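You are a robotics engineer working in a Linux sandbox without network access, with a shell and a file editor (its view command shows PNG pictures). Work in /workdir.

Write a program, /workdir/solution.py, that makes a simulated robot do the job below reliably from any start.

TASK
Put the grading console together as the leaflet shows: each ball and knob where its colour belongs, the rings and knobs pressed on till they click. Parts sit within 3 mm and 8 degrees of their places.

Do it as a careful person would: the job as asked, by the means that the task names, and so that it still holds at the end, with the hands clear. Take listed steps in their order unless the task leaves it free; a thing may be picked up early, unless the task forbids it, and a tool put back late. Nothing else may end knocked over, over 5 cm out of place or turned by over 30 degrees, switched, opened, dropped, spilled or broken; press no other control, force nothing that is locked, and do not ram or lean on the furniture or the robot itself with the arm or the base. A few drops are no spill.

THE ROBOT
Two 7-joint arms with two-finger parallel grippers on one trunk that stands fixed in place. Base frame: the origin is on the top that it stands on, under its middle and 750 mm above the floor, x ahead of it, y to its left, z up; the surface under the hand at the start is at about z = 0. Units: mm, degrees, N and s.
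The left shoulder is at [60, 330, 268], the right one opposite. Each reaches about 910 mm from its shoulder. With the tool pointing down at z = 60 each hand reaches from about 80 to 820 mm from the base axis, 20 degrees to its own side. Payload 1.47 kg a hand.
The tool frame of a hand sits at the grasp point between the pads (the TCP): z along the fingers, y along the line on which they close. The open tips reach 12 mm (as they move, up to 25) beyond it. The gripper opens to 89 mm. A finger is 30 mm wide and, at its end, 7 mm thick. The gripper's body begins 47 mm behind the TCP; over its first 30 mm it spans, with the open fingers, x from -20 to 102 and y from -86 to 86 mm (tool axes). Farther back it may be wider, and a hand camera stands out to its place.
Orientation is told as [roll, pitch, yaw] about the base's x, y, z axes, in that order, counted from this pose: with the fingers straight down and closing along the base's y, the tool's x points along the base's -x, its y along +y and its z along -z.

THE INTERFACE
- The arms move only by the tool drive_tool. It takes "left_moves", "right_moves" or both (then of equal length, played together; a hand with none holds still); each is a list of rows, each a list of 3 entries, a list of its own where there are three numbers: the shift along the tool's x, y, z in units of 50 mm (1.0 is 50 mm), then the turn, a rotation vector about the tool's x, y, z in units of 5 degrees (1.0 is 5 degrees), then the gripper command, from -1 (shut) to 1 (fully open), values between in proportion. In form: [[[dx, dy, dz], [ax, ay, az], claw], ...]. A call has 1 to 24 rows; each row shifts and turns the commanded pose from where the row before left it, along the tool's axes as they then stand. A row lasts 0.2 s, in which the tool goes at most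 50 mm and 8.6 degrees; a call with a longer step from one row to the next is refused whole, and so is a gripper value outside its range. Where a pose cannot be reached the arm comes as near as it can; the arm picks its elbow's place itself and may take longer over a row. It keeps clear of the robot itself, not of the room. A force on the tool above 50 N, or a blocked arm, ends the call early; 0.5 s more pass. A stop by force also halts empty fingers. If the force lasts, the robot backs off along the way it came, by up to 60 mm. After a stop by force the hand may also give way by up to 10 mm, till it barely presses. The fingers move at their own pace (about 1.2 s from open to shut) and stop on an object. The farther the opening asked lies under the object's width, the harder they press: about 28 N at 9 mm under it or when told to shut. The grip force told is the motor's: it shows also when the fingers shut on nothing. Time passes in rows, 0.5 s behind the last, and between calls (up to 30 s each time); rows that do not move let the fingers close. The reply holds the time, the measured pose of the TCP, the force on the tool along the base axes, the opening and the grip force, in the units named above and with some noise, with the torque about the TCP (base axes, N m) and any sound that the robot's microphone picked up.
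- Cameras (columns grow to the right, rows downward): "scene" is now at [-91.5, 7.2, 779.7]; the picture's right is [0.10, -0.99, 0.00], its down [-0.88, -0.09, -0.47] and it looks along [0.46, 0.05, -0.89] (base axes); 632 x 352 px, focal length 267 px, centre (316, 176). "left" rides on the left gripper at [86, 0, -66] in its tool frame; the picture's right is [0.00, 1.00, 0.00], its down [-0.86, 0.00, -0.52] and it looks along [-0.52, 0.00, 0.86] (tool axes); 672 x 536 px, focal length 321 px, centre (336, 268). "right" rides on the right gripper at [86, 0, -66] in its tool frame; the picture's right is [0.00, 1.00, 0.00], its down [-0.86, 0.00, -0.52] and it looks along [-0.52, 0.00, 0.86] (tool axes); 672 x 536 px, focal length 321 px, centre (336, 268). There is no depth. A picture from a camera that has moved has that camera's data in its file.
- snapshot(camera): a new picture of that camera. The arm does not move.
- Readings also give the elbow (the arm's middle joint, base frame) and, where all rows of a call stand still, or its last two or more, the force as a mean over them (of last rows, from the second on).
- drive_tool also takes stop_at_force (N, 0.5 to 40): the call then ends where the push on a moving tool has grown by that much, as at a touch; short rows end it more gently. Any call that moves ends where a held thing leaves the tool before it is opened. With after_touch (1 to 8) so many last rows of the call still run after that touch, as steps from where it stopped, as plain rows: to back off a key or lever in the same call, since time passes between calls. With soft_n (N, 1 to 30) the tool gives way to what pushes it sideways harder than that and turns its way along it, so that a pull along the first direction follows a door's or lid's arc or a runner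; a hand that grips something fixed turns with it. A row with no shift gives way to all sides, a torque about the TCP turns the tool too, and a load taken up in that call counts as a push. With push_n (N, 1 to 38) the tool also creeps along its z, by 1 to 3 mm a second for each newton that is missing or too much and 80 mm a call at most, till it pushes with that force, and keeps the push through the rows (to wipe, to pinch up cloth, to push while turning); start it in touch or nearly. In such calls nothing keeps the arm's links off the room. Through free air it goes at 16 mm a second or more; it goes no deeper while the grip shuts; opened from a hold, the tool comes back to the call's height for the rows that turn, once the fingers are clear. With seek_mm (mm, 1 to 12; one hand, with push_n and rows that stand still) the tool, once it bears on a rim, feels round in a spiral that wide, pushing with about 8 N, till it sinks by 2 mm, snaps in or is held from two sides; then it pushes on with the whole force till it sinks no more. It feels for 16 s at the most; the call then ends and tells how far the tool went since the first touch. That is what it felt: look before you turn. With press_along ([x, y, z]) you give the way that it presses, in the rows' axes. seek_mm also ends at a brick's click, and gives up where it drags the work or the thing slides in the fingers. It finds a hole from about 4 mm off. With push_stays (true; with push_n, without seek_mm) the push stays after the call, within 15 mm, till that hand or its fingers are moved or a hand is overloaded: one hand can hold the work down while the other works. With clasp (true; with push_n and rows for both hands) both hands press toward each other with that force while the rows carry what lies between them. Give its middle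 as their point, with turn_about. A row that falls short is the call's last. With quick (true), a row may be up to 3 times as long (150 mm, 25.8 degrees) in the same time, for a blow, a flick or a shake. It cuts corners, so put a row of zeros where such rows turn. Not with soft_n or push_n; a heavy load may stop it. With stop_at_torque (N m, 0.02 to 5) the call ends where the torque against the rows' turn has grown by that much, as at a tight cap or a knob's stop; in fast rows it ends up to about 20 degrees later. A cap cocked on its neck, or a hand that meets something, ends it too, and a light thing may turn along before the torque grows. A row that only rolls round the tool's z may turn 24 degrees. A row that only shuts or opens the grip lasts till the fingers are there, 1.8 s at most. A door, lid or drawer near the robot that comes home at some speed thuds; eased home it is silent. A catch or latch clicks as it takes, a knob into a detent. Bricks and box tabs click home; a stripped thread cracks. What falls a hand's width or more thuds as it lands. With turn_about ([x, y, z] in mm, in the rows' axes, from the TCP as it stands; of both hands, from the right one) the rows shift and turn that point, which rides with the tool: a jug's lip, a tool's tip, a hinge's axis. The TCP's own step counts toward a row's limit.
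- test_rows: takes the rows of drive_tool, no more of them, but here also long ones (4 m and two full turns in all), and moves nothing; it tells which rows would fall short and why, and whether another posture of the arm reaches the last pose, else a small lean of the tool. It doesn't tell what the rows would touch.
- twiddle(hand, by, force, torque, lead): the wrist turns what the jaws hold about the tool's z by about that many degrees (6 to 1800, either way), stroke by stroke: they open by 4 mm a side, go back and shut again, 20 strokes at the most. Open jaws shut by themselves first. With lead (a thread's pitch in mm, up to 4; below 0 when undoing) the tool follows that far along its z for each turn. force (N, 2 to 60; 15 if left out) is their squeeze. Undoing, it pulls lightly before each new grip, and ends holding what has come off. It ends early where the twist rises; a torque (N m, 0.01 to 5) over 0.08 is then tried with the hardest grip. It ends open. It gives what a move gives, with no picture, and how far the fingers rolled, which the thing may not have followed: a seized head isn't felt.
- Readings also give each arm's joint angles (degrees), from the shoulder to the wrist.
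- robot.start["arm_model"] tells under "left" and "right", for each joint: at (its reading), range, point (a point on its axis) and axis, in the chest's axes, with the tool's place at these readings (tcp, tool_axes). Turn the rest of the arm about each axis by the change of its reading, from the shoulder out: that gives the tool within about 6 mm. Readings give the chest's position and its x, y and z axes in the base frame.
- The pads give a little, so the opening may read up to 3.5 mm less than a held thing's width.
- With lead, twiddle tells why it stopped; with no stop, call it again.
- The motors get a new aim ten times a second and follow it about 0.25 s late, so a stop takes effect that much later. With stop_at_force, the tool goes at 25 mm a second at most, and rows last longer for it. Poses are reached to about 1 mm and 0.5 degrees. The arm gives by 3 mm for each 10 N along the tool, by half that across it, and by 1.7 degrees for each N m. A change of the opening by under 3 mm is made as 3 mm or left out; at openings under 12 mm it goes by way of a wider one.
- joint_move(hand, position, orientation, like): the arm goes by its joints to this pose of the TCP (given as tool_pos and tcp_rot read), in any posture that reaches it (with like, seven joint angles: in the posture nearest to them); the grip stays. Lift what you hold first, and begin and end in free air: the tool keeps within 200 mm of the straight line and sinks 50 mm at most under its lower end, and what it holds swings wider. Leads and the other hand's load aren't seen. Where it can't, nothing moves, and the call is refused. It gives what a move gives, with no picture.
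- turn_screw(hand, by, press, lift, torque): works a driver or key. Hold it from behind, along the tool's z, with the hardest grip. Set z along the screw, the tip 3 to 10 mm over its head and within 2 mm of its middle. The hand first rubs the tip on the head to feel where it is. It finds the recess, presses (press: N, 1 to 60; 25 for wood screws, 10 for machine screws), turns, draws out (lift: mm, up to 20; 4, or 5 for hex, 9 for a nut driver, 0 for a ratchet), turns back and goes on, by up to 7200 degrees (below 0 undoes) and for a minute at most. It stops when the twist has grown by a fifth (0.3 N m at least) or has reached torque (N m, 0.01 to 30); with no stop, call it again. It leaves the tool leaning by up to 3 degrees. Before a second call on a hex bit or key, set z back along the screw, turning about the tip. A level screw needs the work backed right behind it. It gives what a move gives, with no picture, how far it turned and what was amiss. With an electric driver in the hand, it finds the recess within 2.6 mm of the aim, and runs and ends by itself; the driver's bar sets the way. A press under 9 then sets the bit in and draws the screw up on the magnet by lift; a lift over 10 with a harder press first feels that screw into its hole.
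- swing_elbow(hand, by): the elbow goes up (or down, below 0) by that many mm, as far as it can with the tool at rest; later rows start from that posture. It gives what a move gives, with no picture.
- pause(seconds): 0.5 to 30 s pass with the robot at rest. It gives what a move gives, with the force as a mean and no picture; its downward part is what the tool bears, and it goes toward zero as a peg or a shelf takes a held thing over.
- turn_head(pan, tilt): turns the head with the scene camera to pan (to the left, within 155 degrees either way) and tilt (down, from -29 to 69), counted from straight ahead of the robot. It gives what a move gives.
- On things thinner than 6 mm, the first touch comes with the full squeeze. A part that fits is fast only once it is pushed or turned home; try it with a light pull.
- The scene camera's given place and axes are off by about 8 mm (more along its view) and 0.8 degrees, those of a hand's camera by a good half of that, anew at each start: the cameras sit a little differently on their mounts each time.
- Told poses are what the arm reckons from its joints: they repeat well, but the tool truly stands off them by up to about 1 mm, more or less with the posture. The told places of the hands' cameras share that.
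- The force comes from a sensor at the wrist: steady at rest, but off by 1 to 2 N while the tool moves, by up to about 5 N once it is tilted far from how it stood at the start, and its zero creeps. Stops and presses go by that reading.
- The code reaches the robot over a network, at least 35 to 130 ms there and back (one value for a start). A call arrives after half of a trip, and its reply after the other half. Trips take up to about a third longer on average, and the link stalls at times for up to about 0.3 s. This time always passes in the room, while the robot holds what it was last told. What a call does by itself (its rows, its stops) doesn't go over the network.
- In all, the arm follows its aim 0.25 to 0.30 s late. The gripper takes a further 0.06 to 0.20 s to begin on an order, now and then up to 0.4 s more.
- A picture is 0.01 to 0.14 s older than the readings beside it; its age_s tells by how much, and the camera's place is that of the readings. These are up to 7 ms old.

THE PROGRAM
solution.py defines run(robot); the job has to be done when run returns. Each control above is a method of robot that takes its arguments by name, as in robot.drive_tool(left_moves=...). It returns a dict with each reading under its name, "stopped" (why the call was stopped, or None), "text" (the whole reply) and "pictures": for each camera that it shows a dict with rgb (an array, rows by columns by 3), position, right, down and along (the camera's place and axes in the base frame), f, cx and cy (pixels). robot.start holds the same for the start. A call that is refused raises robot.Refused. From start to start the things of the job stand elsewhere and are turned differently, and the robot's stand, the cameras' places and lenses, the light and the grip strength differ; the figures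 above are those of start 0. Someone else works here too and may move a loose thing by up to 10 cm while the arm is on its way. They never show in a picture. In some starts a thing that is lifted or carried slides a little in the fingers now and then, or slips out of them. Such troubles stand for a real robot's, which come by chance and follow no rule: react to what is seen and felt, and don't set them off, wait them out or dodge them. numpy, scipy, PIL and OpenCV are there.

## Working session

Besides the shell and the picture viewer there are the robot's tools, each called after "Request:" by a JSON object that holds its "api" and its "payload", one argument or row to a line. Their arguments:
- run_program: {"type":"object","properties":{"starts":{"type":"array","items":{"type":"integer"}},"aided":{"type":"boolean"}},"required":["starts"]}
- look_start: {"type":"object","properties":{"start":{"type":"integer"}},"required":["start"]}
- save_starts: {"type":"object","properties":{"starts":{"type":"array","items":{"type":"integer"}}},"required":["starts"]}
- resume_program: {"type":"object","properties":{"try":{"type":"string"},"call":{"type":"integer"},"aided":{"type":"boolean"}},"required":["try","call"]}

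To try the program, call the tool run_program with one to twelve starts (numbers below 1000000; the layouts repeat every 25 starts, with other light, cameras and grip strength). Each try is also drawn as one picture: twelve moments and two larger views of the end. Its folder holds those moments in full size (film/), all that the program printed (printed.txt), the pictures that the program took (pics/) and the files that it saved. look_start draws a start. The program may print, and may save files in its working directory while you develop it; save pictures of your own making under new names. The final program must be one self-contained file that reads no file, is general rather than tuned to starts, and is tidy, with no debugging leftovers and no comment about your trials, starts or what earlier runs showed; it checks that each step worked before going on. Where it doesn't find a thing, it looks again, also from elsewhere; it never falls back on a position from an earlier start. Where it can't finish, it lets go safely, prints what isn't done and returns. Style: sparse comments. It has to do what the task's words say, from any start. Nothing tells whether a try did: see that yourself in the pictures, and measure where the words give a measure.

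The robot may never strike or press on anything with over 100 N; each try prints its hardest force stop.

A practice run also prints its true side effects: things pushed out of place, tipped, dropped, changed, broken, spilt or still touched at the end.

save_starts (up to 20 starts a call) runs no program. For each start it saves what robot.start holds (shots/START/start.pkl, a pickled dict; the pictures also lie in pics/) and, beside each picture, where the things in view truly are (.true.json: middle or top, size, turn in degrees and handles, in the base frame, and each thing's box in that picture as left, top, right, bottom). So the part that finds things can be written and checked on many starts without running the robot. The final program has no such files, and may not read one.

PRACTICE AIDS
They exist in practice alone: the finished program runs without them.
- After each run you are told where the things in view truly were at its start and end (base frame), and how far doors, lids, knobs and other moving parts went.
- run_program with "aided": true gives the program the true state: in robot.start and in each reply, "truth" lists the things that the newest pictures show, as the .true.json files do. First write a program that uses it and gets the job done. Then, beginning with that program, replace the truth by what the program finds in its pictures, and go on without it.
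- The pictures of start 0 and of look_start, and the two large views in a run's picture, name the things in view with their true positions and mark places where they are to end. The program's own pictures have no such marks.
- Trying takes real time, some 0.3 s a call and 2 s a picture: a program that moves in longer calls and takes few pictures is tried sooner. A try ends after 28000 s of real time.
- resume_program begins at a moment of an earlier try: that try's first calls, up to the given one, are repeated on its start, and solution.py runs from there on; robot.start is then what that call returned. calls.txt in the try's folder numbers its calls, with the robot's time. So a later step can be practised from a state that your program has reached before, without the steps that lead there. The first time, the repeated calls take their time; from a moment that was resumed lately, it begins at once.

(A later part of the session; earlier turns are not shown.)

View /workdir/dev/t.png

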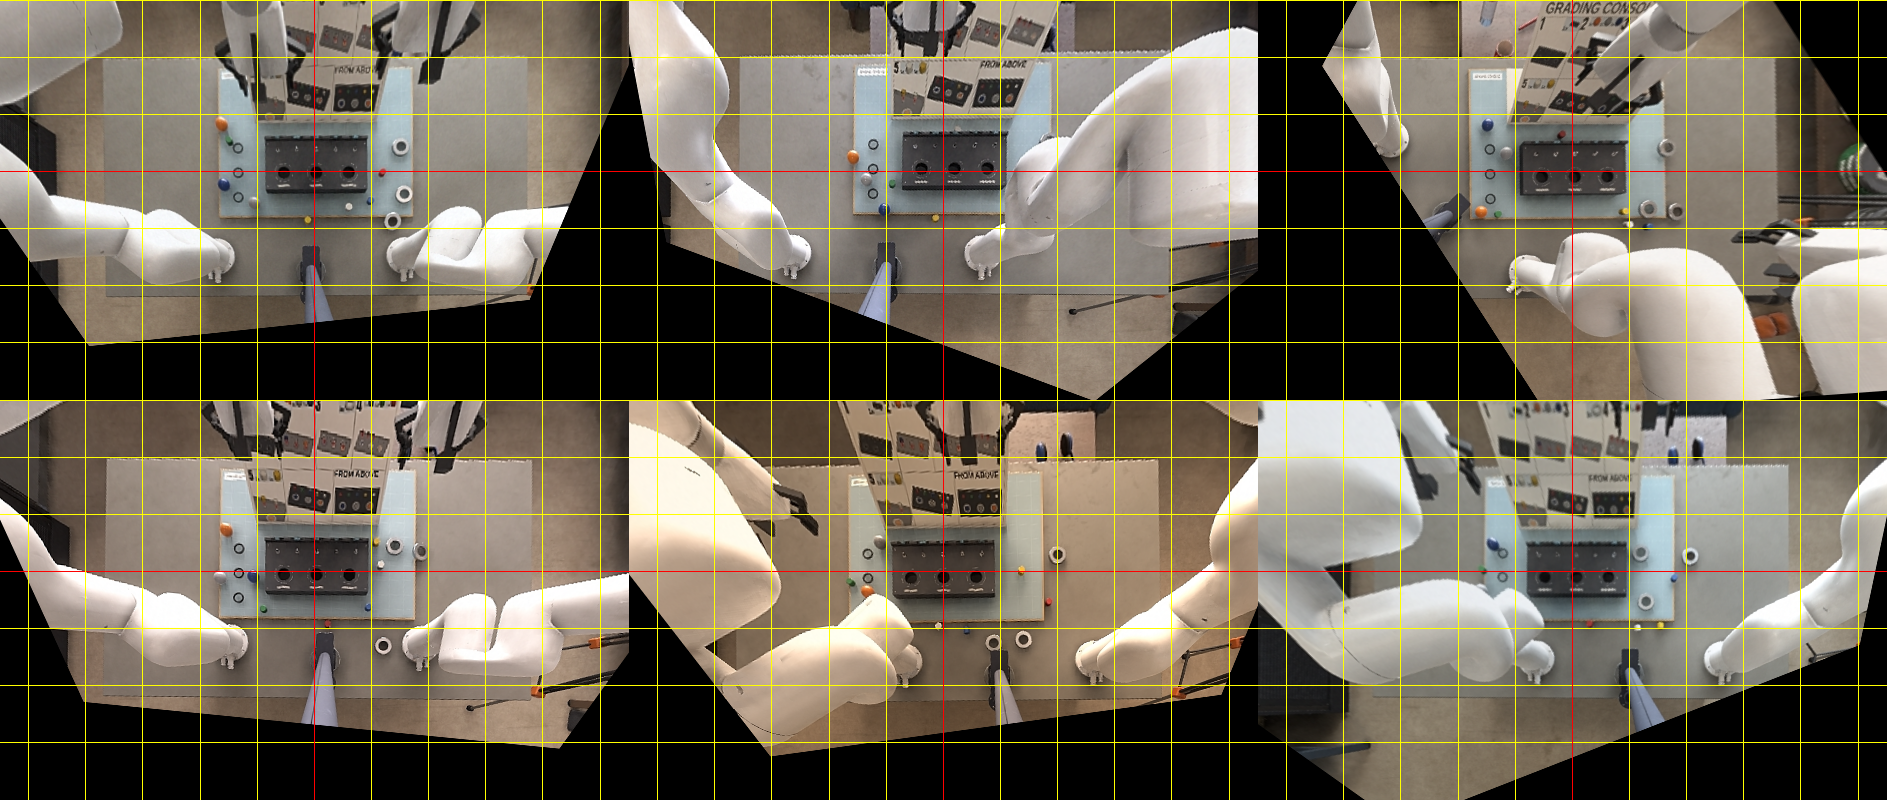

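```bash
cd /workdir; ls; ls src dev runs; wc -l src/*.py dev/*.py; cat src/a_geometry.py
```

```text
dev
pics
runs
shots
solution.py
src
start0
dev:
base.py
build.py
core.py
dims.py
dims2.py
extra.py
geo.py
hands0.jpg
hands1.jpg
hands2.jpg
hands3.jpg
hands4.jpg
k.py
meas.py
mock.py
mont.py
mont2.py
scenes0.jpg
scenes1.jpg
scenes2.jpg
summ.py
t.png
t1.png
t1.py
t2.py
t3.py
t4.py
tile.py
tp.py
x004.pkl

runs:
003_start0
004_start0
005_start0
006_start2
007_start0
007_start2

src:
a_geometry.py
b_vision.py
c_arm.py
d_plan.py
e_job.py
   341 src/a_geometry.py
   437 src/b_vision.py
   170 src/c_arm.py
   202 src/d_plan.py
   331 src/e_job.py
    84 dev/base.py
     6 dev/build.py
  1489 dev/core.py
    22 dev/dims.py
    18 dev/dims2.py
    53 dev/extra.py
    49 dev/geo.py
     9 dev/k.py
    26 dev/meas.py
    73 dev/mock.py
    11 dev/mont.py
    13 dev/mont2.py
    11 dev/summ.py
    26 dev/t1.py
     7 dev/t2.py
    18 dev/t3.py
    12 dev/t4.py
    14 dev/tile.py
    13 dev/tp.py
  3435 total
"""Puts the grading console together in the leaflet's order: balls, rings, knobs.

Lengths are in mm and angles in degrees. The console's frame lies on the table
under its middle, with x toward the leaflet and y to the left.
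"""
from contextlib import suppress
from dataclasses import dataclass, field, replace
from functools import lru_cache
from itertools import product

import cv2
import numpy as np
from scipy.optimize import least_squares
from scipy.spatial.transform import Rotation

UP = np.array([0.0, 0.0, 1.0])
TOOL_DOWN = np.diag([-1.0, 1.0, -1.0])
FULL_OPEN = 89.0
CAMERA = np.array([86.0, 0.0, -66.0])
CARRY_HEIGHT = 92.0

BOARD_TOP, PLATE_TOP, SHAFT_TOP = 11.0, 47.0, 61.0
SOCKETS = [(-30.0, y) for y in (108.0, 0.0, -108.0)]
SHAFTS = [(43.0, y) for y in (128.0, 64.0, 0.0, -64.0, -128.0)]
BALL_RESTS = [(x, 270.0) for x in (-95.0, -10.0, 75.0)]
BOARD = np.array([[-165, -340, -50], [355, 340, BOARD_TOP]])
BODY = np.array([[-85, -170, 0], [85, 170, PLATE_TOP]])
DISPLAY = np.array([[73, -170, 0], [85, 170, 61]])
LEAFLET_FOOT, LEAFLET_BACK, LEAFLET_SIDE, LEAFLET_TOP = 159.5, 353.0, 210.0, 276.0
LEAFLET_UP = np.array([0.4515, 0.0, 0.8923])
MAST_BLOCK = np.array([[-70, -26, 0], [62, 26, 116]])
MAST_POSTS = [(0, 0, 51, 50), (0, 0, 42, 95), (0, 0, 19, 800)]

SURVEY = [(x, y, 20.0) for x, y in ((-170, 270), (30, 270), (-190, 0), (90, 0), (-170, -270), (30, -270))]
WIDER_SURVEY = [(x, y, 20.0) for x, y in product((-300, -60, 180), (-500, 500))] + [
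    (x, y, 20.0) for x, y in product((-340, 260), (-280, 280))]
FROM_ABOVE = [(0.2 * tilt, yaw, tilt) for tilt in (0, 15, 30, 45) for yaw in np.arange(0, 360, 20.0)]
FROM_ASIDE = [(0.2 * abs(tilt - 30), yaw, tilt) for _, yaw, tilt in FROM_ABOVE]

BALL_ORDER = ('blue', 'grey', 'orange')
KNOB_ORDER = ('red', 'green', 'blue', 'yellow', 'white')
BORE_CONTRAST = 0.15
PLATE_TINT = np.array([0.97, 0.99, 1.04])
HUES = {'red': 0, 'orange': 25, 'yellow': 48, 'green': 135, 'blue': 220}


@dataclass(frozen=True)
class Kind:
    name: str
    radius: float
    height: float
    colours: tuple
    seated: float
    chamfer: tuple = (0.0, 0.0)
    bore: float = 0.0


BALL = Kind('ball', 20.0, 40.0, ('grey', 'blue', 'orange'), 45.0)
RING = Kind('ring', 29.5, 11.0, ('silver',), 52.5, (1.4, 1.7), 17.7)
KNOB = Kind('knob', 11.0, 19.0, ('white', 'red', 'green', 'blue', 'yellow'), 59.5, (1.3, 1.7))


@dataclass(eq=False)
class Part:
    kind: Kind
    centre: np.ndarray
    axis: np.ndarray = field(default_factory=UP.copy)
    colour: str = ''
    score: float = 0.0
    distance: float = np.inf
    way_known: bool = False

    @property
    def lying(self):
        return abs(self.axis[2]) < 0.5

    @property
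    def upright(self):
        return self.axis[2] >= 0.5

    @property
    def half_height(self):
        if self.kind is BALL:
            return BALL.radius
        return abs(self.axis[2]) * self.kind.height / 2 + norm(self.axis[:2]) * self.kind.radius

    @property
    def spread(self):
        return np.hypot(self.kind.radius, self.kind.height / 2) if self.lying else self.kind.radius

    def overlaps(self, other):
        if {self.kind, other.kind} == {BALL, RING} and min(self.centre[2], other.centre[2]) > PLATE_TOP - 6:
            return False
        return norm((self.centre - other.centre)[:2]) < 0.75 * (self.kind.radius + other.kind.radius)


@dataclass(eq=False)
class Seat:
    kind: Kind
    colour: str
    spot: tuple
    filled: bool = False
    clicked: bool = False
    done: bool = False

    def __str__(self):
        return f'{self.colour} {self.kind.name} at y = {self.spot[1]:.0f} on the console'

    def takes(self, part):
        return part.kind is self.kind and part.colour == self.colour

    def part(self, frame):
        """The part as it rests on this seat before it is pressed home."""
        return Part(self.kind, frame.to_base([*self.spot, self.kind.seated + 1.3 * (self.kind is not BALL)]),
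                    colour=self.colour)


class Setback(Exception):
    """A step did not work out and has to be tried afresh."""


class Refusal(Setback):
    """The arm could not make a move."""


class Missing(Setback):
    """A part was searched for in vain."""


class Slip(Setback):
    def __init__(self, part):
        super().__init__('it slipped out of the fingers')
        self.part = part


def norm(v):
    return np.linalg.norm(v, axis=-1)


def unit(v):
    return v / np.maximum(norm(v), 1e-9)[..., None]


def wrap(angle):
    return (angle + 180) % 360 - 180


def turn(rotvec):
    return Rotation.from_rotvec(rotvec, degrees=True).as_matrix()


def turn_between(a, b):
    """The rotation vector, in a's axes, that takes the axes a to the axes b."""
    return Rotation.from_matrix(a.T @ b).as_rotvec(degrees=True)


def tipping(a, b):
    """The shortest rotation that takes the direction a to b."""
    normal = np.cross(a, b)
    return turn(unit(normal) * np.degrees(np.arctan2(norm(normal), a @ b)))


def heading(v):
    return np.degrees(np.arctan2(v[1], v[0]))


def level(angle):
    a = np.radians(angle)
    return np.stack([np.cos(a), np.sin(a), np.zeros_like(a)], -1)


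def tool_axes(yaw, lean=0.0, roll=0.0):
    """The tool pointing down; a positive lean lifts the side with the camera."""
    return Rotation.from_euler('xyz', [roll, lean, yaw], degrees=True).as_matrix() @ TOOL_DOWN


@dataclass(eq=False)
class Frame:
    origin: np.ndarray
    axes: np.ndarray

    @classmethod
    def flat(cls, x, y, yaw):
        return cls(np.array([x, y, 0.0]), turn(yaw * UP))

    @property
    def yaw(self):
        return heading(np.cross(self.axes[:, 1], UP))

    def shifted(self, by):
        return Frame(self.origin + by, self.axes)

    def to_base(self, points):
        return np.asarray(points, float) @ self.axes.T + self.origin

    def to_local(self, points):
        return (points - self.origin) @ self.axes

    def part_to_base(self, part):
        return replace(part, centre=self.to_base(part.centre), axis=self.axes @ part.axis)

    def part_to_local(self, part):
        return replace(part, centre=self.to_local(part.centre), axis=part.axis @ self.axes)


def tip_reach(width):
    """How far the finger tips stand beyond the TCP at this opening."""
    return np.sqrt(55.0 ** 2 - ((width - 19.3) / 2) ** 2) - 29.75


def gripper_boxes(width):
    """The fingers and the palm as (low corner, high corner) in the tool's frame."""
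    half, tip = width / 2, tip_reach(width)
    knuckle = np.array([half + 12, tip - 48])
    elbow = np.array([50 + 0.34 * width, -41 - 0.32 * width])
    finger = [((-15, half, tip - 44), (15, half + 7, tip)),
              ((-9, half + 7, tip - 44), (9, half + 14, tip - 8)),
              ((-14, half, tip - 68), (14, half + 18, tip - 42))]
    for y, z in np.linspace(knuckle, elbow, 5)[1:]:
        finger.append(((-8, y - 7, z - 20), (8, y + 7, z + 7)))
    mirrored = [((a[0], -b[1], a[2]), (b[0], -a[1], b[2])) for a, b in finger]
    return np.array(finger + mirrored + [((-22, -54, -68), (22, 54, -47))], float)


@lru_cache(maxsize=None)
def gripper_points(width):
    """Points on the whole hand with its camera, in the tool's frame."""
    rear = [((-30, -54, -125), (30, 54, -68)), ((-40, -50, -180), (40, 50, -125)),
            ((-55, -20, -128), (-30, 20, -78)), ((74, -20, -104), (112, 20, -60))]
    points = []
    for low, high in np.concatenate([gripper_boxes(width), rear]):
        step = 7.5 if high[2] > -10 else 25.0
        counts = np.ceil((high - low) / step).astype(int) + 1
        grid = np.array(list(product(*map(np.linspace, low, high, counts))))
        points.append(grid[(np.isclose(grid, low) | np.isclose(grid, high)).sum(1) >= 2])
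    return np.concatenate(points)


def circle(axis, count):
    """Radial directions round an axis, and their tangents."""
    a = unit(np.cross(axis, [1.0, 0, 0] if abs(axis[0]) < 0.8 else [0, 1.0, 0]))
    b = np.cross(axis, a)
    angle = np.linspace(0, 2 * np.pi, count, endpoint=False)[:, None]
    return np.cos(angle) * a + np.sin(angle) * b, np.cos(angle) * b - np.sin(angle) * a


def hull_points(part):
    rim = part.kind.radius * circle(part.axis, 12)[0]
    return np.concatenate([part.centre + side * part.kind.height / 2 * part.axis + rim for side in (-1, 1)])


def box_gap(points, box):
    d = np.maximum(box[0] - points, points - box[1])
    return norm(np.maximum(d, 0)) + np.minimum(d.max(-1), 0)


def post_gap(points, posts):
    """Distance to the nearest of some upright cylinders (x, y, radius, top)."""
    posts = np.asarray(posts, float)
    side = np.hypot(points[..., :1] - posts[:, 0], points[..., 1:2] - posts[:, 1]) - posts[:, 2]
    over = points[..., 2:] - posts[:, 3]
    return (np.hypot(np.maximum(side, 0), np.maximum(over, 0)) + np.minimum(np.maximum(side, over), 0)).min(-1)


class Bench:
    """What stands on the table: the kit, the robot's own feet and the parts."""

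    def __init__(self, shoulders):
        self.frame = None
        self.parts, self.seats = [], []
        self.posts = MAST_POSTS + [(x, y, r, z) for x, y, _ in shoulders for r, z in ((66, 14), (48, 330))]

    def fitted(self):
        return [seat.part(self.frame) for seat in self.seats if seat.filled]

    def floor(self, points):
        local = self.frame.to_local(points)[..., :2]
        height = np.zeros(local.shape[:-1])
        for box in (BOARD, BODY):
            height[((local >= box[0, :2]) & (local <= box[1, :2])).all(-1)] = box[1, 2]
        return height

    def relief(self, points):
        """The height of whatever a ring could rest on."""
        height, local = self.floor(points), self.frame.to_local(points)
        for rest in BALL_RESTS:
            height[abs(norm(local[:, :2] - rest) - 15.5) < 3] = BOARD_TOP + 4
        for shaft in SHAFTS:
            height[norm(local[:, :2] - shaft) < 4] = SHAFT_TOP
        height[box_gap(local * [1, 1, 0] + UP, DISPLAY) < 0] = DISPLAY[1, 2]
        for part in self.fitted():
            if part.kind is BALL:
                inside = BALL.radius ** 2 - norm(points[:, :2] - part.centre[:2]) ** 2
                height = np.where(inside > 0, part.centre[2] + np.sqrt(abs(inside)), height)
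        return height

    def floor_gap(self, points):
        local, wider = self.frame.to_local(points), np.array([[-1, -1, 0], [1, 1, 0]])
        return np.minimum.reduce([points[..., 2], box_gap(local, BOARD + wider), box_gap(local, BODY + wider),
                                  post_gap(local, [(x, y, 19, BOARD_TOP + 4) for x, y in BALL_RESTS])])

    def wall_gap(self, points):
        """Distance to the fixed things that stand up from the table and the board."""
        gap = np.minimum(post_gap(points, self.posts), box_gap(points, MAST_BLOCK))
        if self.frame is None:
            return gap
        local = self.frame.to_local(points)
        x, y, z = np.moveaxis(local, -1, 0)
        face = (LEAFLET_FOOT - x) * LEAFLET_UP[2] + (z - BOARD_TOP) * LEAFLET_UP[0]
        leaflet = np.maximum.reduce([face, x - LEAFLET_BACK, abs(y) - LEAFLET_SIDE, z - LEAFLET_TOP])
        return np.minimum.reduce([gap, leaflet, box_gap(local, DISPLAY), box_gap(local, BODY - [0 * UP, 7 * UP])])

    def air_gap(self, points):
        """Distance to the walls and to the layer in which parts may lie."""
        gap = np.minimum(self.wall_gap(points), points[..., 2] - 55)
        if self.frame is None:
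            return gap
        return np.minimum(gap, box_gap(self.frame.to_local(points), BODY + [0 * UP, 25 * UP]))

    def gap(self, points, skip=None):
        """Distance to all that the hand must not touch, apart from the floors and what is at skip."""
        posts = [(*self.frame.to_base([*s, 0])[:2], 3.5, SHAFT_TOP) for s in SHAFTS]
        posts += [(*p.centre[:2], p.spread, p.centre[2] + p.half_height) for p in self.parts + self.fitted()]
        posts = [p for p in posts if skip is None or norm(p[:2] - skip[:2]) > 5]
        return np.minimum(self.wall_gap(points), post_gap(points, posts))

    def hides(self, points, eye):
        steps = np.array([7, 12, 18, 26, 36, 50, 70, 95, 125, 165, 220, 290])
        rays = eye - points
        along = np.minimum(steps, norm(rays)[:, None] - 30)
        return (self.wall_gap(points[:, None] + unit(rays)[:, None] * along[..., None]) < 0).any(1)

    def resting_ring(self, xy):
        """The ring at this spot, tilted so that its middle lies lowest."""
        under = np.concatenate([r * level(np.arange(0, 360, 7.5)) for r in (19, 22.5, 26, 29)])
        height = self.relief(np.array([*xy, 0]) + under)
        slopes = np.concatenate([np.tan(np.radians(t)) * level(np.arange(0, 360, 10)) for t in range(0, 27)])
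        middle = (height - slopes @ under.T).max(1)
        best = np.argmin(middle + 0.5 * norm(slopes))
        axis = unit(UP - slopes[best])
        return Part(RING, np.array([*xy, middle[best] + RING.height / 2 / axis[2]]), axis)
```

```bash
cd /workdir; cat src/b_vision.py
```

```text
class View:
    """One picture, with its camera's pose corrected by the mount's error."""

    def __init__(self, picture, mount=np.zeros(6), white=np.ones(3)):
        self.rgb = np.asarray(picture['rgb'], np.float32)
        u, _, vt = np.linalg.svd(np.array([picture['right'], picture['down'], picture['along']], float).T)
        self.told = np.array(picture['position'], float), u @ vt
        self.f, self.middle = picture['f'], np.array([picture['cx'], picture['cy']]) - 0.5
        self.white = white
        self.remount(mount)
        self.free = np.zeros(self.rgb.shape[:2], np.float32)
        self.free[3:-3, 3:-3] = 1
        self.smooth = cv2.GaussianBlur(self.rgb, (0, 0), 0.8)
        self.tensor = gradient_tensor(self.smooth)
        self.grain = 1.0 + 2.0 * np.sqrt(np.median(self.tensor[..., 0] + self.tensor[..., 2]))

    def remount(self, mount):
        position, axes = self.told
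        self.eye, self.axes = position + axes @ mount[:3], axes @ turn(mount[3:])

    def mask_gripper(self, pose, width, margin):
        cover = np.zeros(self.free.shape, np.uint8)
        for box in gripper_boxes(width):
            corners = self.project(pose.to_base(list(product(*box.T))))
            cv2.fillConvexPoly(cover, cv2.convexHull(np.round(corners).astype(np.int32)), 1)
        self.free[cv2.dilate(cover, np.ones((2 * margin + 1,) * 2, np.uint8)) > 0] = 0

    def project(self, points):
        q = (points - self.eye) @ self.axes
        return q[..., :2] / np.maximum(q[..., 2:], 1.0) * self.f + self.middle

    def on_plane(self, uv, z):
        ray = np.concatenate([(uv - self.middle) / self.f, np.ones_like(uv[..., :1])], -1) @ self.axes.T
        return self.eye + ray * (z - self.eye[2]) / ray[..., 2:]

    def sees(self, points):
        return sample(self.free, self.project(points)) > 0.5

    def colour(self, points):
        """The median colour at these points, the light's cast taken out."""
        seen = points[self.sees(points)]
        return np.median(sample(self.smooth, self.project(seen)), 0) / self.white if len(seen) else np.ones(3)

    def from_above(self, middle, z, half, step):
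        span = np.arange(-half, half, step)
        points = np.stack(np.meshgrid(middle[0] + span, middle[1] + span, [z], indexing='ij'), -1)[:, :, 0]
        uv = self.project(points)
        return points, sample(self.smooth, uv), sample(self.free, uv)


def sample(image, uv, mode=cv2.INTER_LINEAR):
    uv = np.clip(uv, -50, 2000).astype(np.float32)
    if uv.ndim == 2:
        return cv2.remap(image, uv[None], None, mode)[0]
    return cv2.remap(image, uv, None, mode)


def gradient_tensor(image):
    gx, gy = (cv2.Scharr(image, cv2.CV_32F, i, 1 - i, scale=1 / 32) for i in (1, 0))
    return np.dstack([np.einsum('ijk,ijk->ij', a, b) for a, b in ((gx, gx), (gx, gy), (gy, gy))])


def colour_name(rgb, names):
    """The first name is the one for no colour."""
    hue, saturation, _ = cv2.cvtColor(np.float32([[rgb / max(rgb.max(), 1e-6)]]), cv2.COLOR_RGB2HSV)[0, 0]
    if saturation < 0.36:
        return names[0]
    name = min(names[1:], key=lambda n: abs(wrap(hue - HUES[n])), default=None)
    return name if name and abs(wrap(hue - HUES[name])) < 35 else None


def outline(part, eye):
    """The part's visible edges as points, tangents and weights."""
    kind, centre, axis = part.kind, part.centre, part.axis
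    sight = eye - centre
    if kind is BALL:
        radial, tangent = circle(unit(sight), 48)
        sine = kind.radius / norm(sight)
        return centre + kind.radius * (sine * unit(sight) + np.sqrt(1 - sine ** 2) * radial), tangent, np.ones(48)
    radial, tangent = circle(axis, 48 if kind is RING else 32)
    r, h, (inset, c) = kind.radius, kind.height / 2, kind.chamfer
    bevel = c * radial + inset * axis
    rims = [(r, -h, -axis, radial, 0.4), (r, h - c, radial, bevel, 0.15), (r - inset, h, bevel, axis, 0.4)]
    if kind.bore:
        rims.append((kind.bore, h, axis, axis, 1.0))
    pieces = []
    for radius, height, below, above, crease in rims:
        points = centre + radius * radial + height * axis
        faces = sum((((eye - points) * normal).sum(1) > 0).astype(int) for normal in (below, above))
        pieces.append((points[faces > 0], tangent[faces > 0], np.where(faces == 1, 1.0, crease)[faces > 0]))
    across = sight - (sight @ axis) * axis
    if norm(across) > 1.2 * r:
        sine = r / norm(across)
        count = int(kind.height / 2.2 * norm(across) / norm(sight))
        heights = np.linspace(-h, h - c, count + 2)[1:-1, None]
        for side in (-1, 1):
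            out = sine * unit(across) + side * np.sqrt(1 - sine ** 2) * np.cross(axis, unit(across))
            pieces.append((centre + r * out + heights * axis, np.tile(axis, (count, 1)), np.ones(count)))
    return [np.concatenate(column) for column in zip(*pieces)]


class Edges:
    """The picture's edges (or bright lines) across a model's points."""
    STEP = 0.5

    def __init__(self, view, points, tangents, reach, lines=False):
        self.uv = view.project(points)
        along = unit(view.project(points + 0.2 * tangents) - self.uv)
        self.normal = along[:, ::-1] * [1, -1]
        q = (points - view.eye) @ view.axes
        pull = np.c_[self.normal, -(self.normal * q[:, :2]).sum(1) / q[:, 2]] * view.f / q[:, 2:]
        self.pull = pull @ view.axes.T
        self.span = np.arange(-np.ceil(reach), np.ceil(reach) + 0.1, self.STEP)
        track = self.uv[:, None] + self.span[:, None] * self.normal[:, None]
        if lines:
            grey = sample(view.smooth, track, cv2.INTER_CUBIC).mean(2)
            sides = np.pad(grey, ((0, 0), (6, 6)), 'edge')
            strength = grey
            contrast = np.maximum(grey - np.maximum(sides[:, :-12], sides[:, 12:]), 0)
            quality = contrast ** 2 / (contrast ** 2 + (3 * view.grain) ** 2)
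        else:
            xx, xy, yy = np.moveaxis(sample(view.tensor, track, cv2.INTER_CUBIC), 2, 0)
            nx, ny = self.normal.T[..., None]
            total = np.maximum(xx + yy, 1e-6)
            across = np.clip(nx * nx * xx + 2 * nx * ny * xy + ny * ny * yy, 1e-6, total)
            strength = np.sqrt(across)
            quality = np.maximum(5 * across - 4 * total, 0) / (total + view.grain ** 2)
            quality *= np.sqrt(strength / cv2.dilate(strength, np.ones((1, 13), np.uint8)))
        before, here, after = strength[:, :-2], strength[:, 1:-1], strength[:, 2:]
        quality = quality[:, 1:-1] * ((here > before) & (here >= after))
        offset = self.span[1:-1] + self.STEP * 0.5 * (after - before) / np.maximum(2 * here - before - after, 1e-6)
        best = np.argsort(-quality, 1)[:, :3 + int(reach / 4)]
        self.quality = np.take_along_axis(quality, best, 1)
        self.offset = np.take_along_axis(np.clip(offset, -99, 99), best, 1)

    def nearest(self, shift, blur):
        """For each point, moved across by shift, the best edge's offset and how well it fits."""
        fit = self.quality * np.exp(-0.5 * ((self.offset - shift[:, None]) / blur) ** 2)
        rows, best = np.arange(len(fit)), fit.argmax(1)
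        return self.offset[rows, best], fit[rows, best]

    def search(self, slopes, weights, ranges):
        """The best step on a grid; slopes are pixels across for each unit of each freedom."""
        ranges = np.asarray(ranges, float)
        counts = np.ceil(ranges * np.sqrt((slopes ** 2).mean(0)) / 0.8)
        coarse = max(1.0, (np.prod(2 * counts + 1) / 8000) ** (1 / max(1, np.count_nonzero(counts))))
        grid = np.stack(np.meshgrid(*[np.linspace(-r, r, 2 * int(np.ceil(n / coarse)) + 1)
                                      for r, n in zip(ranges, counts)]), -1).reshape(-1, len(ranges))
        apart = (self.span[:, None] - self.offset[:, None]) / coarse
        table = (self.quality[:, None] * np.exp(-0.5 * apart ** 2)).max(2) * weights[:, None]
        cells = np.clip(np.rint((grid @ slopes.T - self.span[0]) / self.STEP), 0, len(self.span) - 1).astype(int)
        votes = table[np.arange(len(table)), cells].sum(1)
        return grid[np.argmax(votes * (1 - 0.02 * ((grid / np.maximum(ranges, 1e-6)) ** 2).sum(1)))]

    def polish(self, slopes, weights, step, stiffness, pulled_to):
        for blur in (1.6, 1.2, 0.9, 0.8):
            offset, fit = self.nearest(slopes @ step, blur)
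            weighted = slopes.T * (weights * fit)
            step = np.linalg.solve(weighted @ slopes + np.diag(stiffness), weighted @ offset + stiffness * pulled_to)
        return step, weights @ self.nearest(slopes @ step, 0.9)[1] / weights.sum()


def freedom(shift=None, about=None, reach=0.0, sway=10.0):
    """One way that a part may move in a fit: searched within reach, held back beyond about sway."""
    return np.r_[np.zeros(3) if shift is None else shift, np.zeros(3) if about is None else about, reach, sway]


def fit_part(view, part, freedoms, bench=None):
    """Moves the part till its outline lies on the picture's edges, and scores the match."""
    freedoms = np.array(freedoms)
    shifts, abouts, ranges = freedoms[:, :3], freedoms[:, 3:6], freedoms[:, 6]
    stiffness, gone = 1 / freedoms[:, 7] ** 2, np.zeros(len(freedoms))
    for first in (True, False):
        points, tangents, weights = outline(part, view.eye)
        seen = view.sees(points)
        if bench and not first:
            seen &= ~bench.hides(points + 2 * UP, view.eye)
        share = weights[seen].sum() / weights.sum()
        if share < 0.4:
            return replace(part, score=0.0)
        points, tangents, weights = points[seen], tangents[seen], weights[seen]
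        distance = norm(part.centre - view.eye)
        scale = view.f / max((part.centre - view.eye) @ view.axes[:, 2], 30)
        edges = Edges(view, points, tangents, 4 + first * 1.4 * scale * (ranges * norm(shifts)).max())
        slopes = edges.pull @ shifts.T + np.cross(points - part.centre, edges.pull) @ np.radians(abouts.T)
        step = edges.search(slopes, weights, ranges) if first else np.zeros(len(freedoms))
        step, score = edges.polish(slopes, weights, step, stiffness, -gone)
        gone += step
        part = replace(part, centre=part.centre + step @ shifts, axis=turn(step @ abouts) @ part.axis,
                       score=score * min(1.0, 0.45 + 0.65 * share), distance=distance)
        if score < 0.25:
            break
    return part


def slide(reach):
    return [freedom(shift=level(a), reach=reach) for a in (0.0, 90.0)]


def fit_resting(view, part, reach, bench):
    """Fits a part that lies on something, so that its height is known."""
    freedoms = slide(reach)
    if part.lying:
        freedoms.append(freedom(about=UP, reach=15, sway=30))
    if part.kind is RING and part.axis[2] < 0.999:
        freedoms += [freedom(about=level(a), sway=1.5) for a in (0.0, 90.0)] + [freedom(shift=UP, sway=0.7)]
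    return fit_part(view, part, freedoms, bench)


def name_colour(view, part):
    if part.kind is RING:
        spots = part.centre + 5.5 * part.axis + 23 * circle(part.axis, 24)[0]
    else:
        sight = unit(view.eye - part.centre)
        shares = (0.2, 0.4, 0.55) if part.kind is BALL else (0.25, 0.5, 0.7)
        spots = part.centre + np.concatenate([s * part.kind.radius * circle(sight, 12)[0] for s in shares])
    return colour_name(view.colour(spots), part.kind.colours)


def bore_contrast(view, part):
    """How plainly the knob's end that faces the camera shows a hole (0: not at all)."""
    out = part.axis * np.sign((view.eye - part.centre) @ part.axis)
    face, radial = part.centre + out * KNOB.height / 2, circle(out, 12)[0]
    grey = view.smooth.max(2)
    contrast = 0.0
    for middle in face + np.r_[[np.zeros(3)], 0.8 * radial[::2]]:
        hole = sample(grey, view.project(middle + 1.4 * radial)).mean()
        rim = sample(grey, view.project(middle + 5.8 * radial))
        contrast = max(contrast, (np.percentile(rim, 25) - hole) / (np.median(rim) + 10))
    return contrast


@lru_cache(maxsize=None)
def circle_kernels(radius, blur):
    y, x = np.mgrid[-int(radius + 3 * blur):int(radius + 3 * blur) + 1, -int(radius + 3 * blur):int(radius + 3 * blur) + 1]
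    band = np.exp(-0.5 * ((np.hypot(x, y) - radius) / blur) ** 2)
    twice = 2 * np.arctan2(y, x)
    return [np.float32(band * f(twice) / band.sum()) for f in (np.cos, np.sin)]


def round_spots(view, middle, z, radii, half):
    """Where round outlines with these radii may lie at this height."""
    points, image, free = view.from_above(middle, z, half, 1.0)
    xx, xy, yy = np.moveaxis(gradient_tensor(image), 2, 0)
    damp = cv2.erode(free, np.ones((3, 3), np.uint8)) / (xx + yy + (1.5 * view.grain) ** 2)
    fields = np.float32((xx - yy) * damp), np.float32(2 * xy * damp)
    answer = sum(cv2.filter2D(f, -1, k, borderType=cv2.BORDER_CONSTANT)
                 for radius in radii for f, k in zip(fields, circle_kernels(radius, 1.8))) / len(radii)
    peaks = (answer == cv2.dilate(answer, np.ones((11, 11), np.uint8))) & (answer > 0.14) & (free > 0.5)
    return points[peaks][np.argsort(-answer[peaks])]


def guesses(view, bench, kind, spot):
    """The ways a part could lie so that it shows at this spot."""
    uv = view.project(spot)
    for floor in (0.0, BOARD_TOP, PLATE_TOP):
        if abs(floor - spot[2]) > 30 + 10 * (floor < PLATE_TOP):
            continue
        if kind is RING:
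            top = view.on_plane(uv, floor + kind.height)
            for _ in range(2):
                ring = bench.resting_ring(top[:2])
                top = view.on_plane(uv, ring.centre[2] + kind.height / 2)
            yield bench.resting_ring((top - ring.axis * kind.height / 2)[:2])
            if bench.floor(top) == floor and ring.axis[2] < 0.999:
                yield Part(RING, view.on_plane(uv, floor + kind.height) - UP * kind.height / 2)
            continue
        centre = view.on_plane(uv, floor + (kind.radius if kind is BALL else 14))
        if floor not in bench.floor(centre + 6 * level(np.arange(0, 360, 90))):
            continue
        yield Part(kind, np.array([*centre[:2], floor + kind.height / 2]))
        if kind is KNOB:
            for yaw in range(0, 180, 30):
                yield Part(kind, view.on_plane(uv, floor + kind.radius), level(float(yaw)))


def plausible(bench, part):
    local = bench.frame.to_local(part.centre)
    if bench.wall_gap(part.centre) < 0.6 * min(part.kind.radius, part.kind.height / 2):
        return False
    if part.kind is RING:
        return True
    floor = part.centre[2] - (part.kind.radius if part.lying else part.kind.height / 2)
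    floors = bench.floor(part.centre + (2 if floor > 5 else 8) * level(np.arange(0, 360, 45)))
    on_floor = (abs(floors - floor) < 2).any() if floor > 5 else (floors == 0).all()
    return on_floor and not (part.kind is BALL and norm(local[:2] - SOCKETS).min() < 16)


def find_parts(view, bench, half=330):
    """All the loose parts that this picture shows."""
    ahead = view.on_plane(view.middle - [0, 60], 0.0)
    half = min(half, int(1.1 * view.eye[2]))
    found = []
    for (kind, radii, height), floor in product(
            ((RING, (RING.bore, 28.5), 11), (BALL, (21.0,), 20), (KNOB, (11.0,), 16)), (6.0, PLATE_TOP)):
        spots = round_spots(view, ahead, floor + height, radii, half)
        if len(spots):
            near_console = box_gap(bench.frame.to_local(spots) * [1, 1, 0] + UP, BODY)
            keep = near_console < 8 if floor == PLATE_TOP else near_console > 0
            spots = spots[keep & ~bench.hides(spots + 8 * UP, view.eye)]
        for spot in spots[:12]:
            if any(p.score > 0.7 and norm(p.centre - view.on_plane(view.project(spot), p.centre[2])) < p.spread
                   and p.kind is not KNOB for p in found):
                continue
            fits = [fit_resting(view, g, 5.0, bench) for g in guesses(view, bench, kind, spot)]
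            fits = [p for p in fits if p.score > 0.3 and plausible(bench, p)]
            if fits:
                best = max(fits, key=lambda p: p.score - 0.04 * p.lying)
                best.colour = name_colour(view, best)
                if best.colour:
                    found.append(best)
    kept = bench.fitted()
    for part in sorted(found, key=lambda p: -p.score):
        if not any(part.overlaps(other) for other in kept):
            kept.append(part)
    return [part for part in kept if part.score > 0.42]


def fit_held(view, tool, held):
    """The held part in the tool's frame, as the picture shows it."""
    x, y, z = tool.axes.T
    freedoms = [freedom(shift=x, reach=7), freedom(shift=z, reach=6), freedom(shift=y, reach=1.5, sway=2)]
    if held.kind is not BALL:
        freedoms += [freedom(about=y, reach=10, sway=6), freedom(about=x, sway=1.0)]
    fits = []
    for pitch, shift in [(0, 0 * UP)] + [(p, s) for p in (0, -22, 22, -45, 45) for s in (0 * UP, 9 * UP)][1:]:
        guess = replace(held, centre=held.centre + shift, axis=turn([0, pitch, 0]) @ held.axis)
        fits.append(fit_part(view, tool.part_to_base(guess), freedoms))
        if fits[0].score > 0.5:
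            break
    best = max(fits, key=lambda p: p.score)
    return tool.part_to_local(best) if best.score > 0.35 else held


def fit_seated(view, part):
    freedoms = slide(5.0) + [freedom(shift=UP, reach=2, sway=1.5)]
    if part.kind is not BALL:
        freedoms += [freedom(about=level(a), sway=3) for a in (0.0, 90.0)]
    return fit_part(view, part, freedoms)


def is_seated(view, part, expected):
    if part.kind is BALL:
        cap = expected.centre + 17 * UP + 8 * circle(UP, 12)[0]
        plate = expected.centre + 2 * UP + 38 * circle(UP, 12)[0]
        colour = view.colour(cap)
        return colour_name(colour, BALL.colours) == expected.colour and colour.max() > 0.8 * view.colour(plate).max()
    return (part.score > 0.35 and norm((part.centre - expected.centre)[:2]) < 2.8 and part.axis[2] > 0.99
            and name_colour(view, part) == expected.colour)


def console_guesses(view):
    """Frames where a dark plate of the console's size lies on something lighter, the likeliest first."""
    points, image, free = view.from_above((350, 0), 35, 520, 5.0)
    light = np.log(image.mean(2) + 10)
    light[free < 0.5] = np.median(light[free > 0.5])
    offsets = 5.0 * np.stack(np.mgrid[-45:46, -45:46, 0:1], -1)[:, :, 0]
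    yaws, scores = np.arange(-90, 90, 5), []
    for yaw in yaws:
        local = Frame.flat(0, 0, yaw).to_local(offsets)
        score = 0
        for (i, silhouette), side in product(((0, 98), (1, 173)), (-1, 1)):
            out, beside = side * local[..., i] - silhouette, abs(local[..., 1 - i]) < BODY[1, 1 - i]
            outer, inner = (beside & (abs(out - middle) < 12) for middle in (12, -12))
            score = score + np.tanh(2 * cv2.filter2D(light, -1, np.float32(outer / outer.sum() - inner / inner.sum())))
        scores.append(score * (norm(points[..., :2]) < 680))
    best, turned = np.max(scores, 0), yaws[np.argmax(scores, 0)]
    peaks = (best == cv2.dilate(best, np.ones((21, 21), np.uint8))) & (best > 1.7)
    found = sorted(zip(-best[peaks], *points[peaks].T[:2], turned[peaks]))
    return [Frame.flat(x, y, yaw + 180 * (level(yaw)[:2] @ (x, y) < 0)) for _, x, y, yaw in found[:2]]


def console_marks(bench):
    """Circles that show where the console is: the printed ones, or else the edges of the rings."""
    ringed = [seat.spot for seat in bench.seats if seat.kind is RING and seat.filled]
    top = RING.seated + RING.height / 2
    marks = [(spot, PLATE_TOP, 30.0) for spot in SOCKETS if spot not in ringed]
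    printed = bool(marks)
    marks = marks or [(spot, top, r) for spot in ringed for r in (RING.bore, RING.radius - RING.chamfer[0])]
    radial, tangent = circle(UP, 48)
    points = np.concatenate([np.array([*spot, z]) + r * radial for spot, z, r in marks])
    return points, np.tile(tangent, (len(marks), 1)), printed


def console_edges(view, bench, frame, reach):
    local, tangents, printed = console_marks(bench)
    seen = view.sees(frame.to_base(local))
    if seen.sum() < 30:
        return None, None
    points = frame.to_base(local[seen])
    scale = view.f / ((points - view.eye) @ view.axes[:, 2]).min()
    return local[seen], Edges(view, points, tangents[seen] @ frame.axes.T, 6 + 1.6 * scale * reach, printed)


def fit_console(view, bench, reach):
    """The console's frame as this picture has it, and how well it matches."""
    frame, score, gone = bench.frame, 0.0, np.zeros(4)
    stiffness = 1 / (np.array([2, 2, 2, 0.05]) * reach) ** 2
    for span in [reach / 3 ** i for i in range(3) if reach / 3 ** i > 3] + [0]:
        local, edges = console_edges(view, bench, frame, span)
        if edges is None:
            return frame, 0.0
        slopes = np.c_[edges.pull, np.radians(np.cross(local @ frame.axes.T, edges.pull)[:, 2])]
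        weights = np.ones(len(local))
        step = edges.search(slopes, weights, span * np.array([1, 1, 0.2, 0.12]))
        step, score = edges.polish(slopes, weights, step, stiffness, -gone)
        gone += step
        frame = Frame(frame.origin + step[:3], turn(step[3] * UP) @ frame.axes)
    return frame, score


def calibrate(sightings, bench):
    """The camera's mount and the console's frame that agree best with these (view, frame) pairs."""
    marks = []
    for view, frame in sightings:
        local, edges = console_edges(view, bench, frame, 0)
        offset, fit = edges.nearest(np.zeros(len(local)), 1.5)
        marks.append((view, local, edges.uv + offset[:, None] * edges.normal, edges.normal * fit[:, None]))

    def misfit(x):
        errors = [x[:3] / 5.0, x[3:6] / 0.45]
        for view, local, uv, normal in marks:
            view.remount(x[:6])
            errors.append(((view.project(Frame.flat(*x[6:]).to_base(local)) - uv) * normal).sum(1) * 0.6)
        return np.concatenate(errors)

    start = np.r_[np.zeros(6), bench.frame.origin[:2], bench.frame.yaw]
    x = least_squares(misfit, start, loss='soft_l1').x
    misfit(x)
    return x[:6], Frame.flat(*x[6:])


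def light_cast(views, frame):
    """The colour that the grey plate takes on in these pictures."""
    plate = frame.to_base([(x, y, PLATE_TOP) for x in (8, 16, 24) for y in range(-150, 151, 10)])
    colour = np.median([view.colour(plate) for view in views], 0) / PLATE_TINT
    return colour / colour.mean()
```

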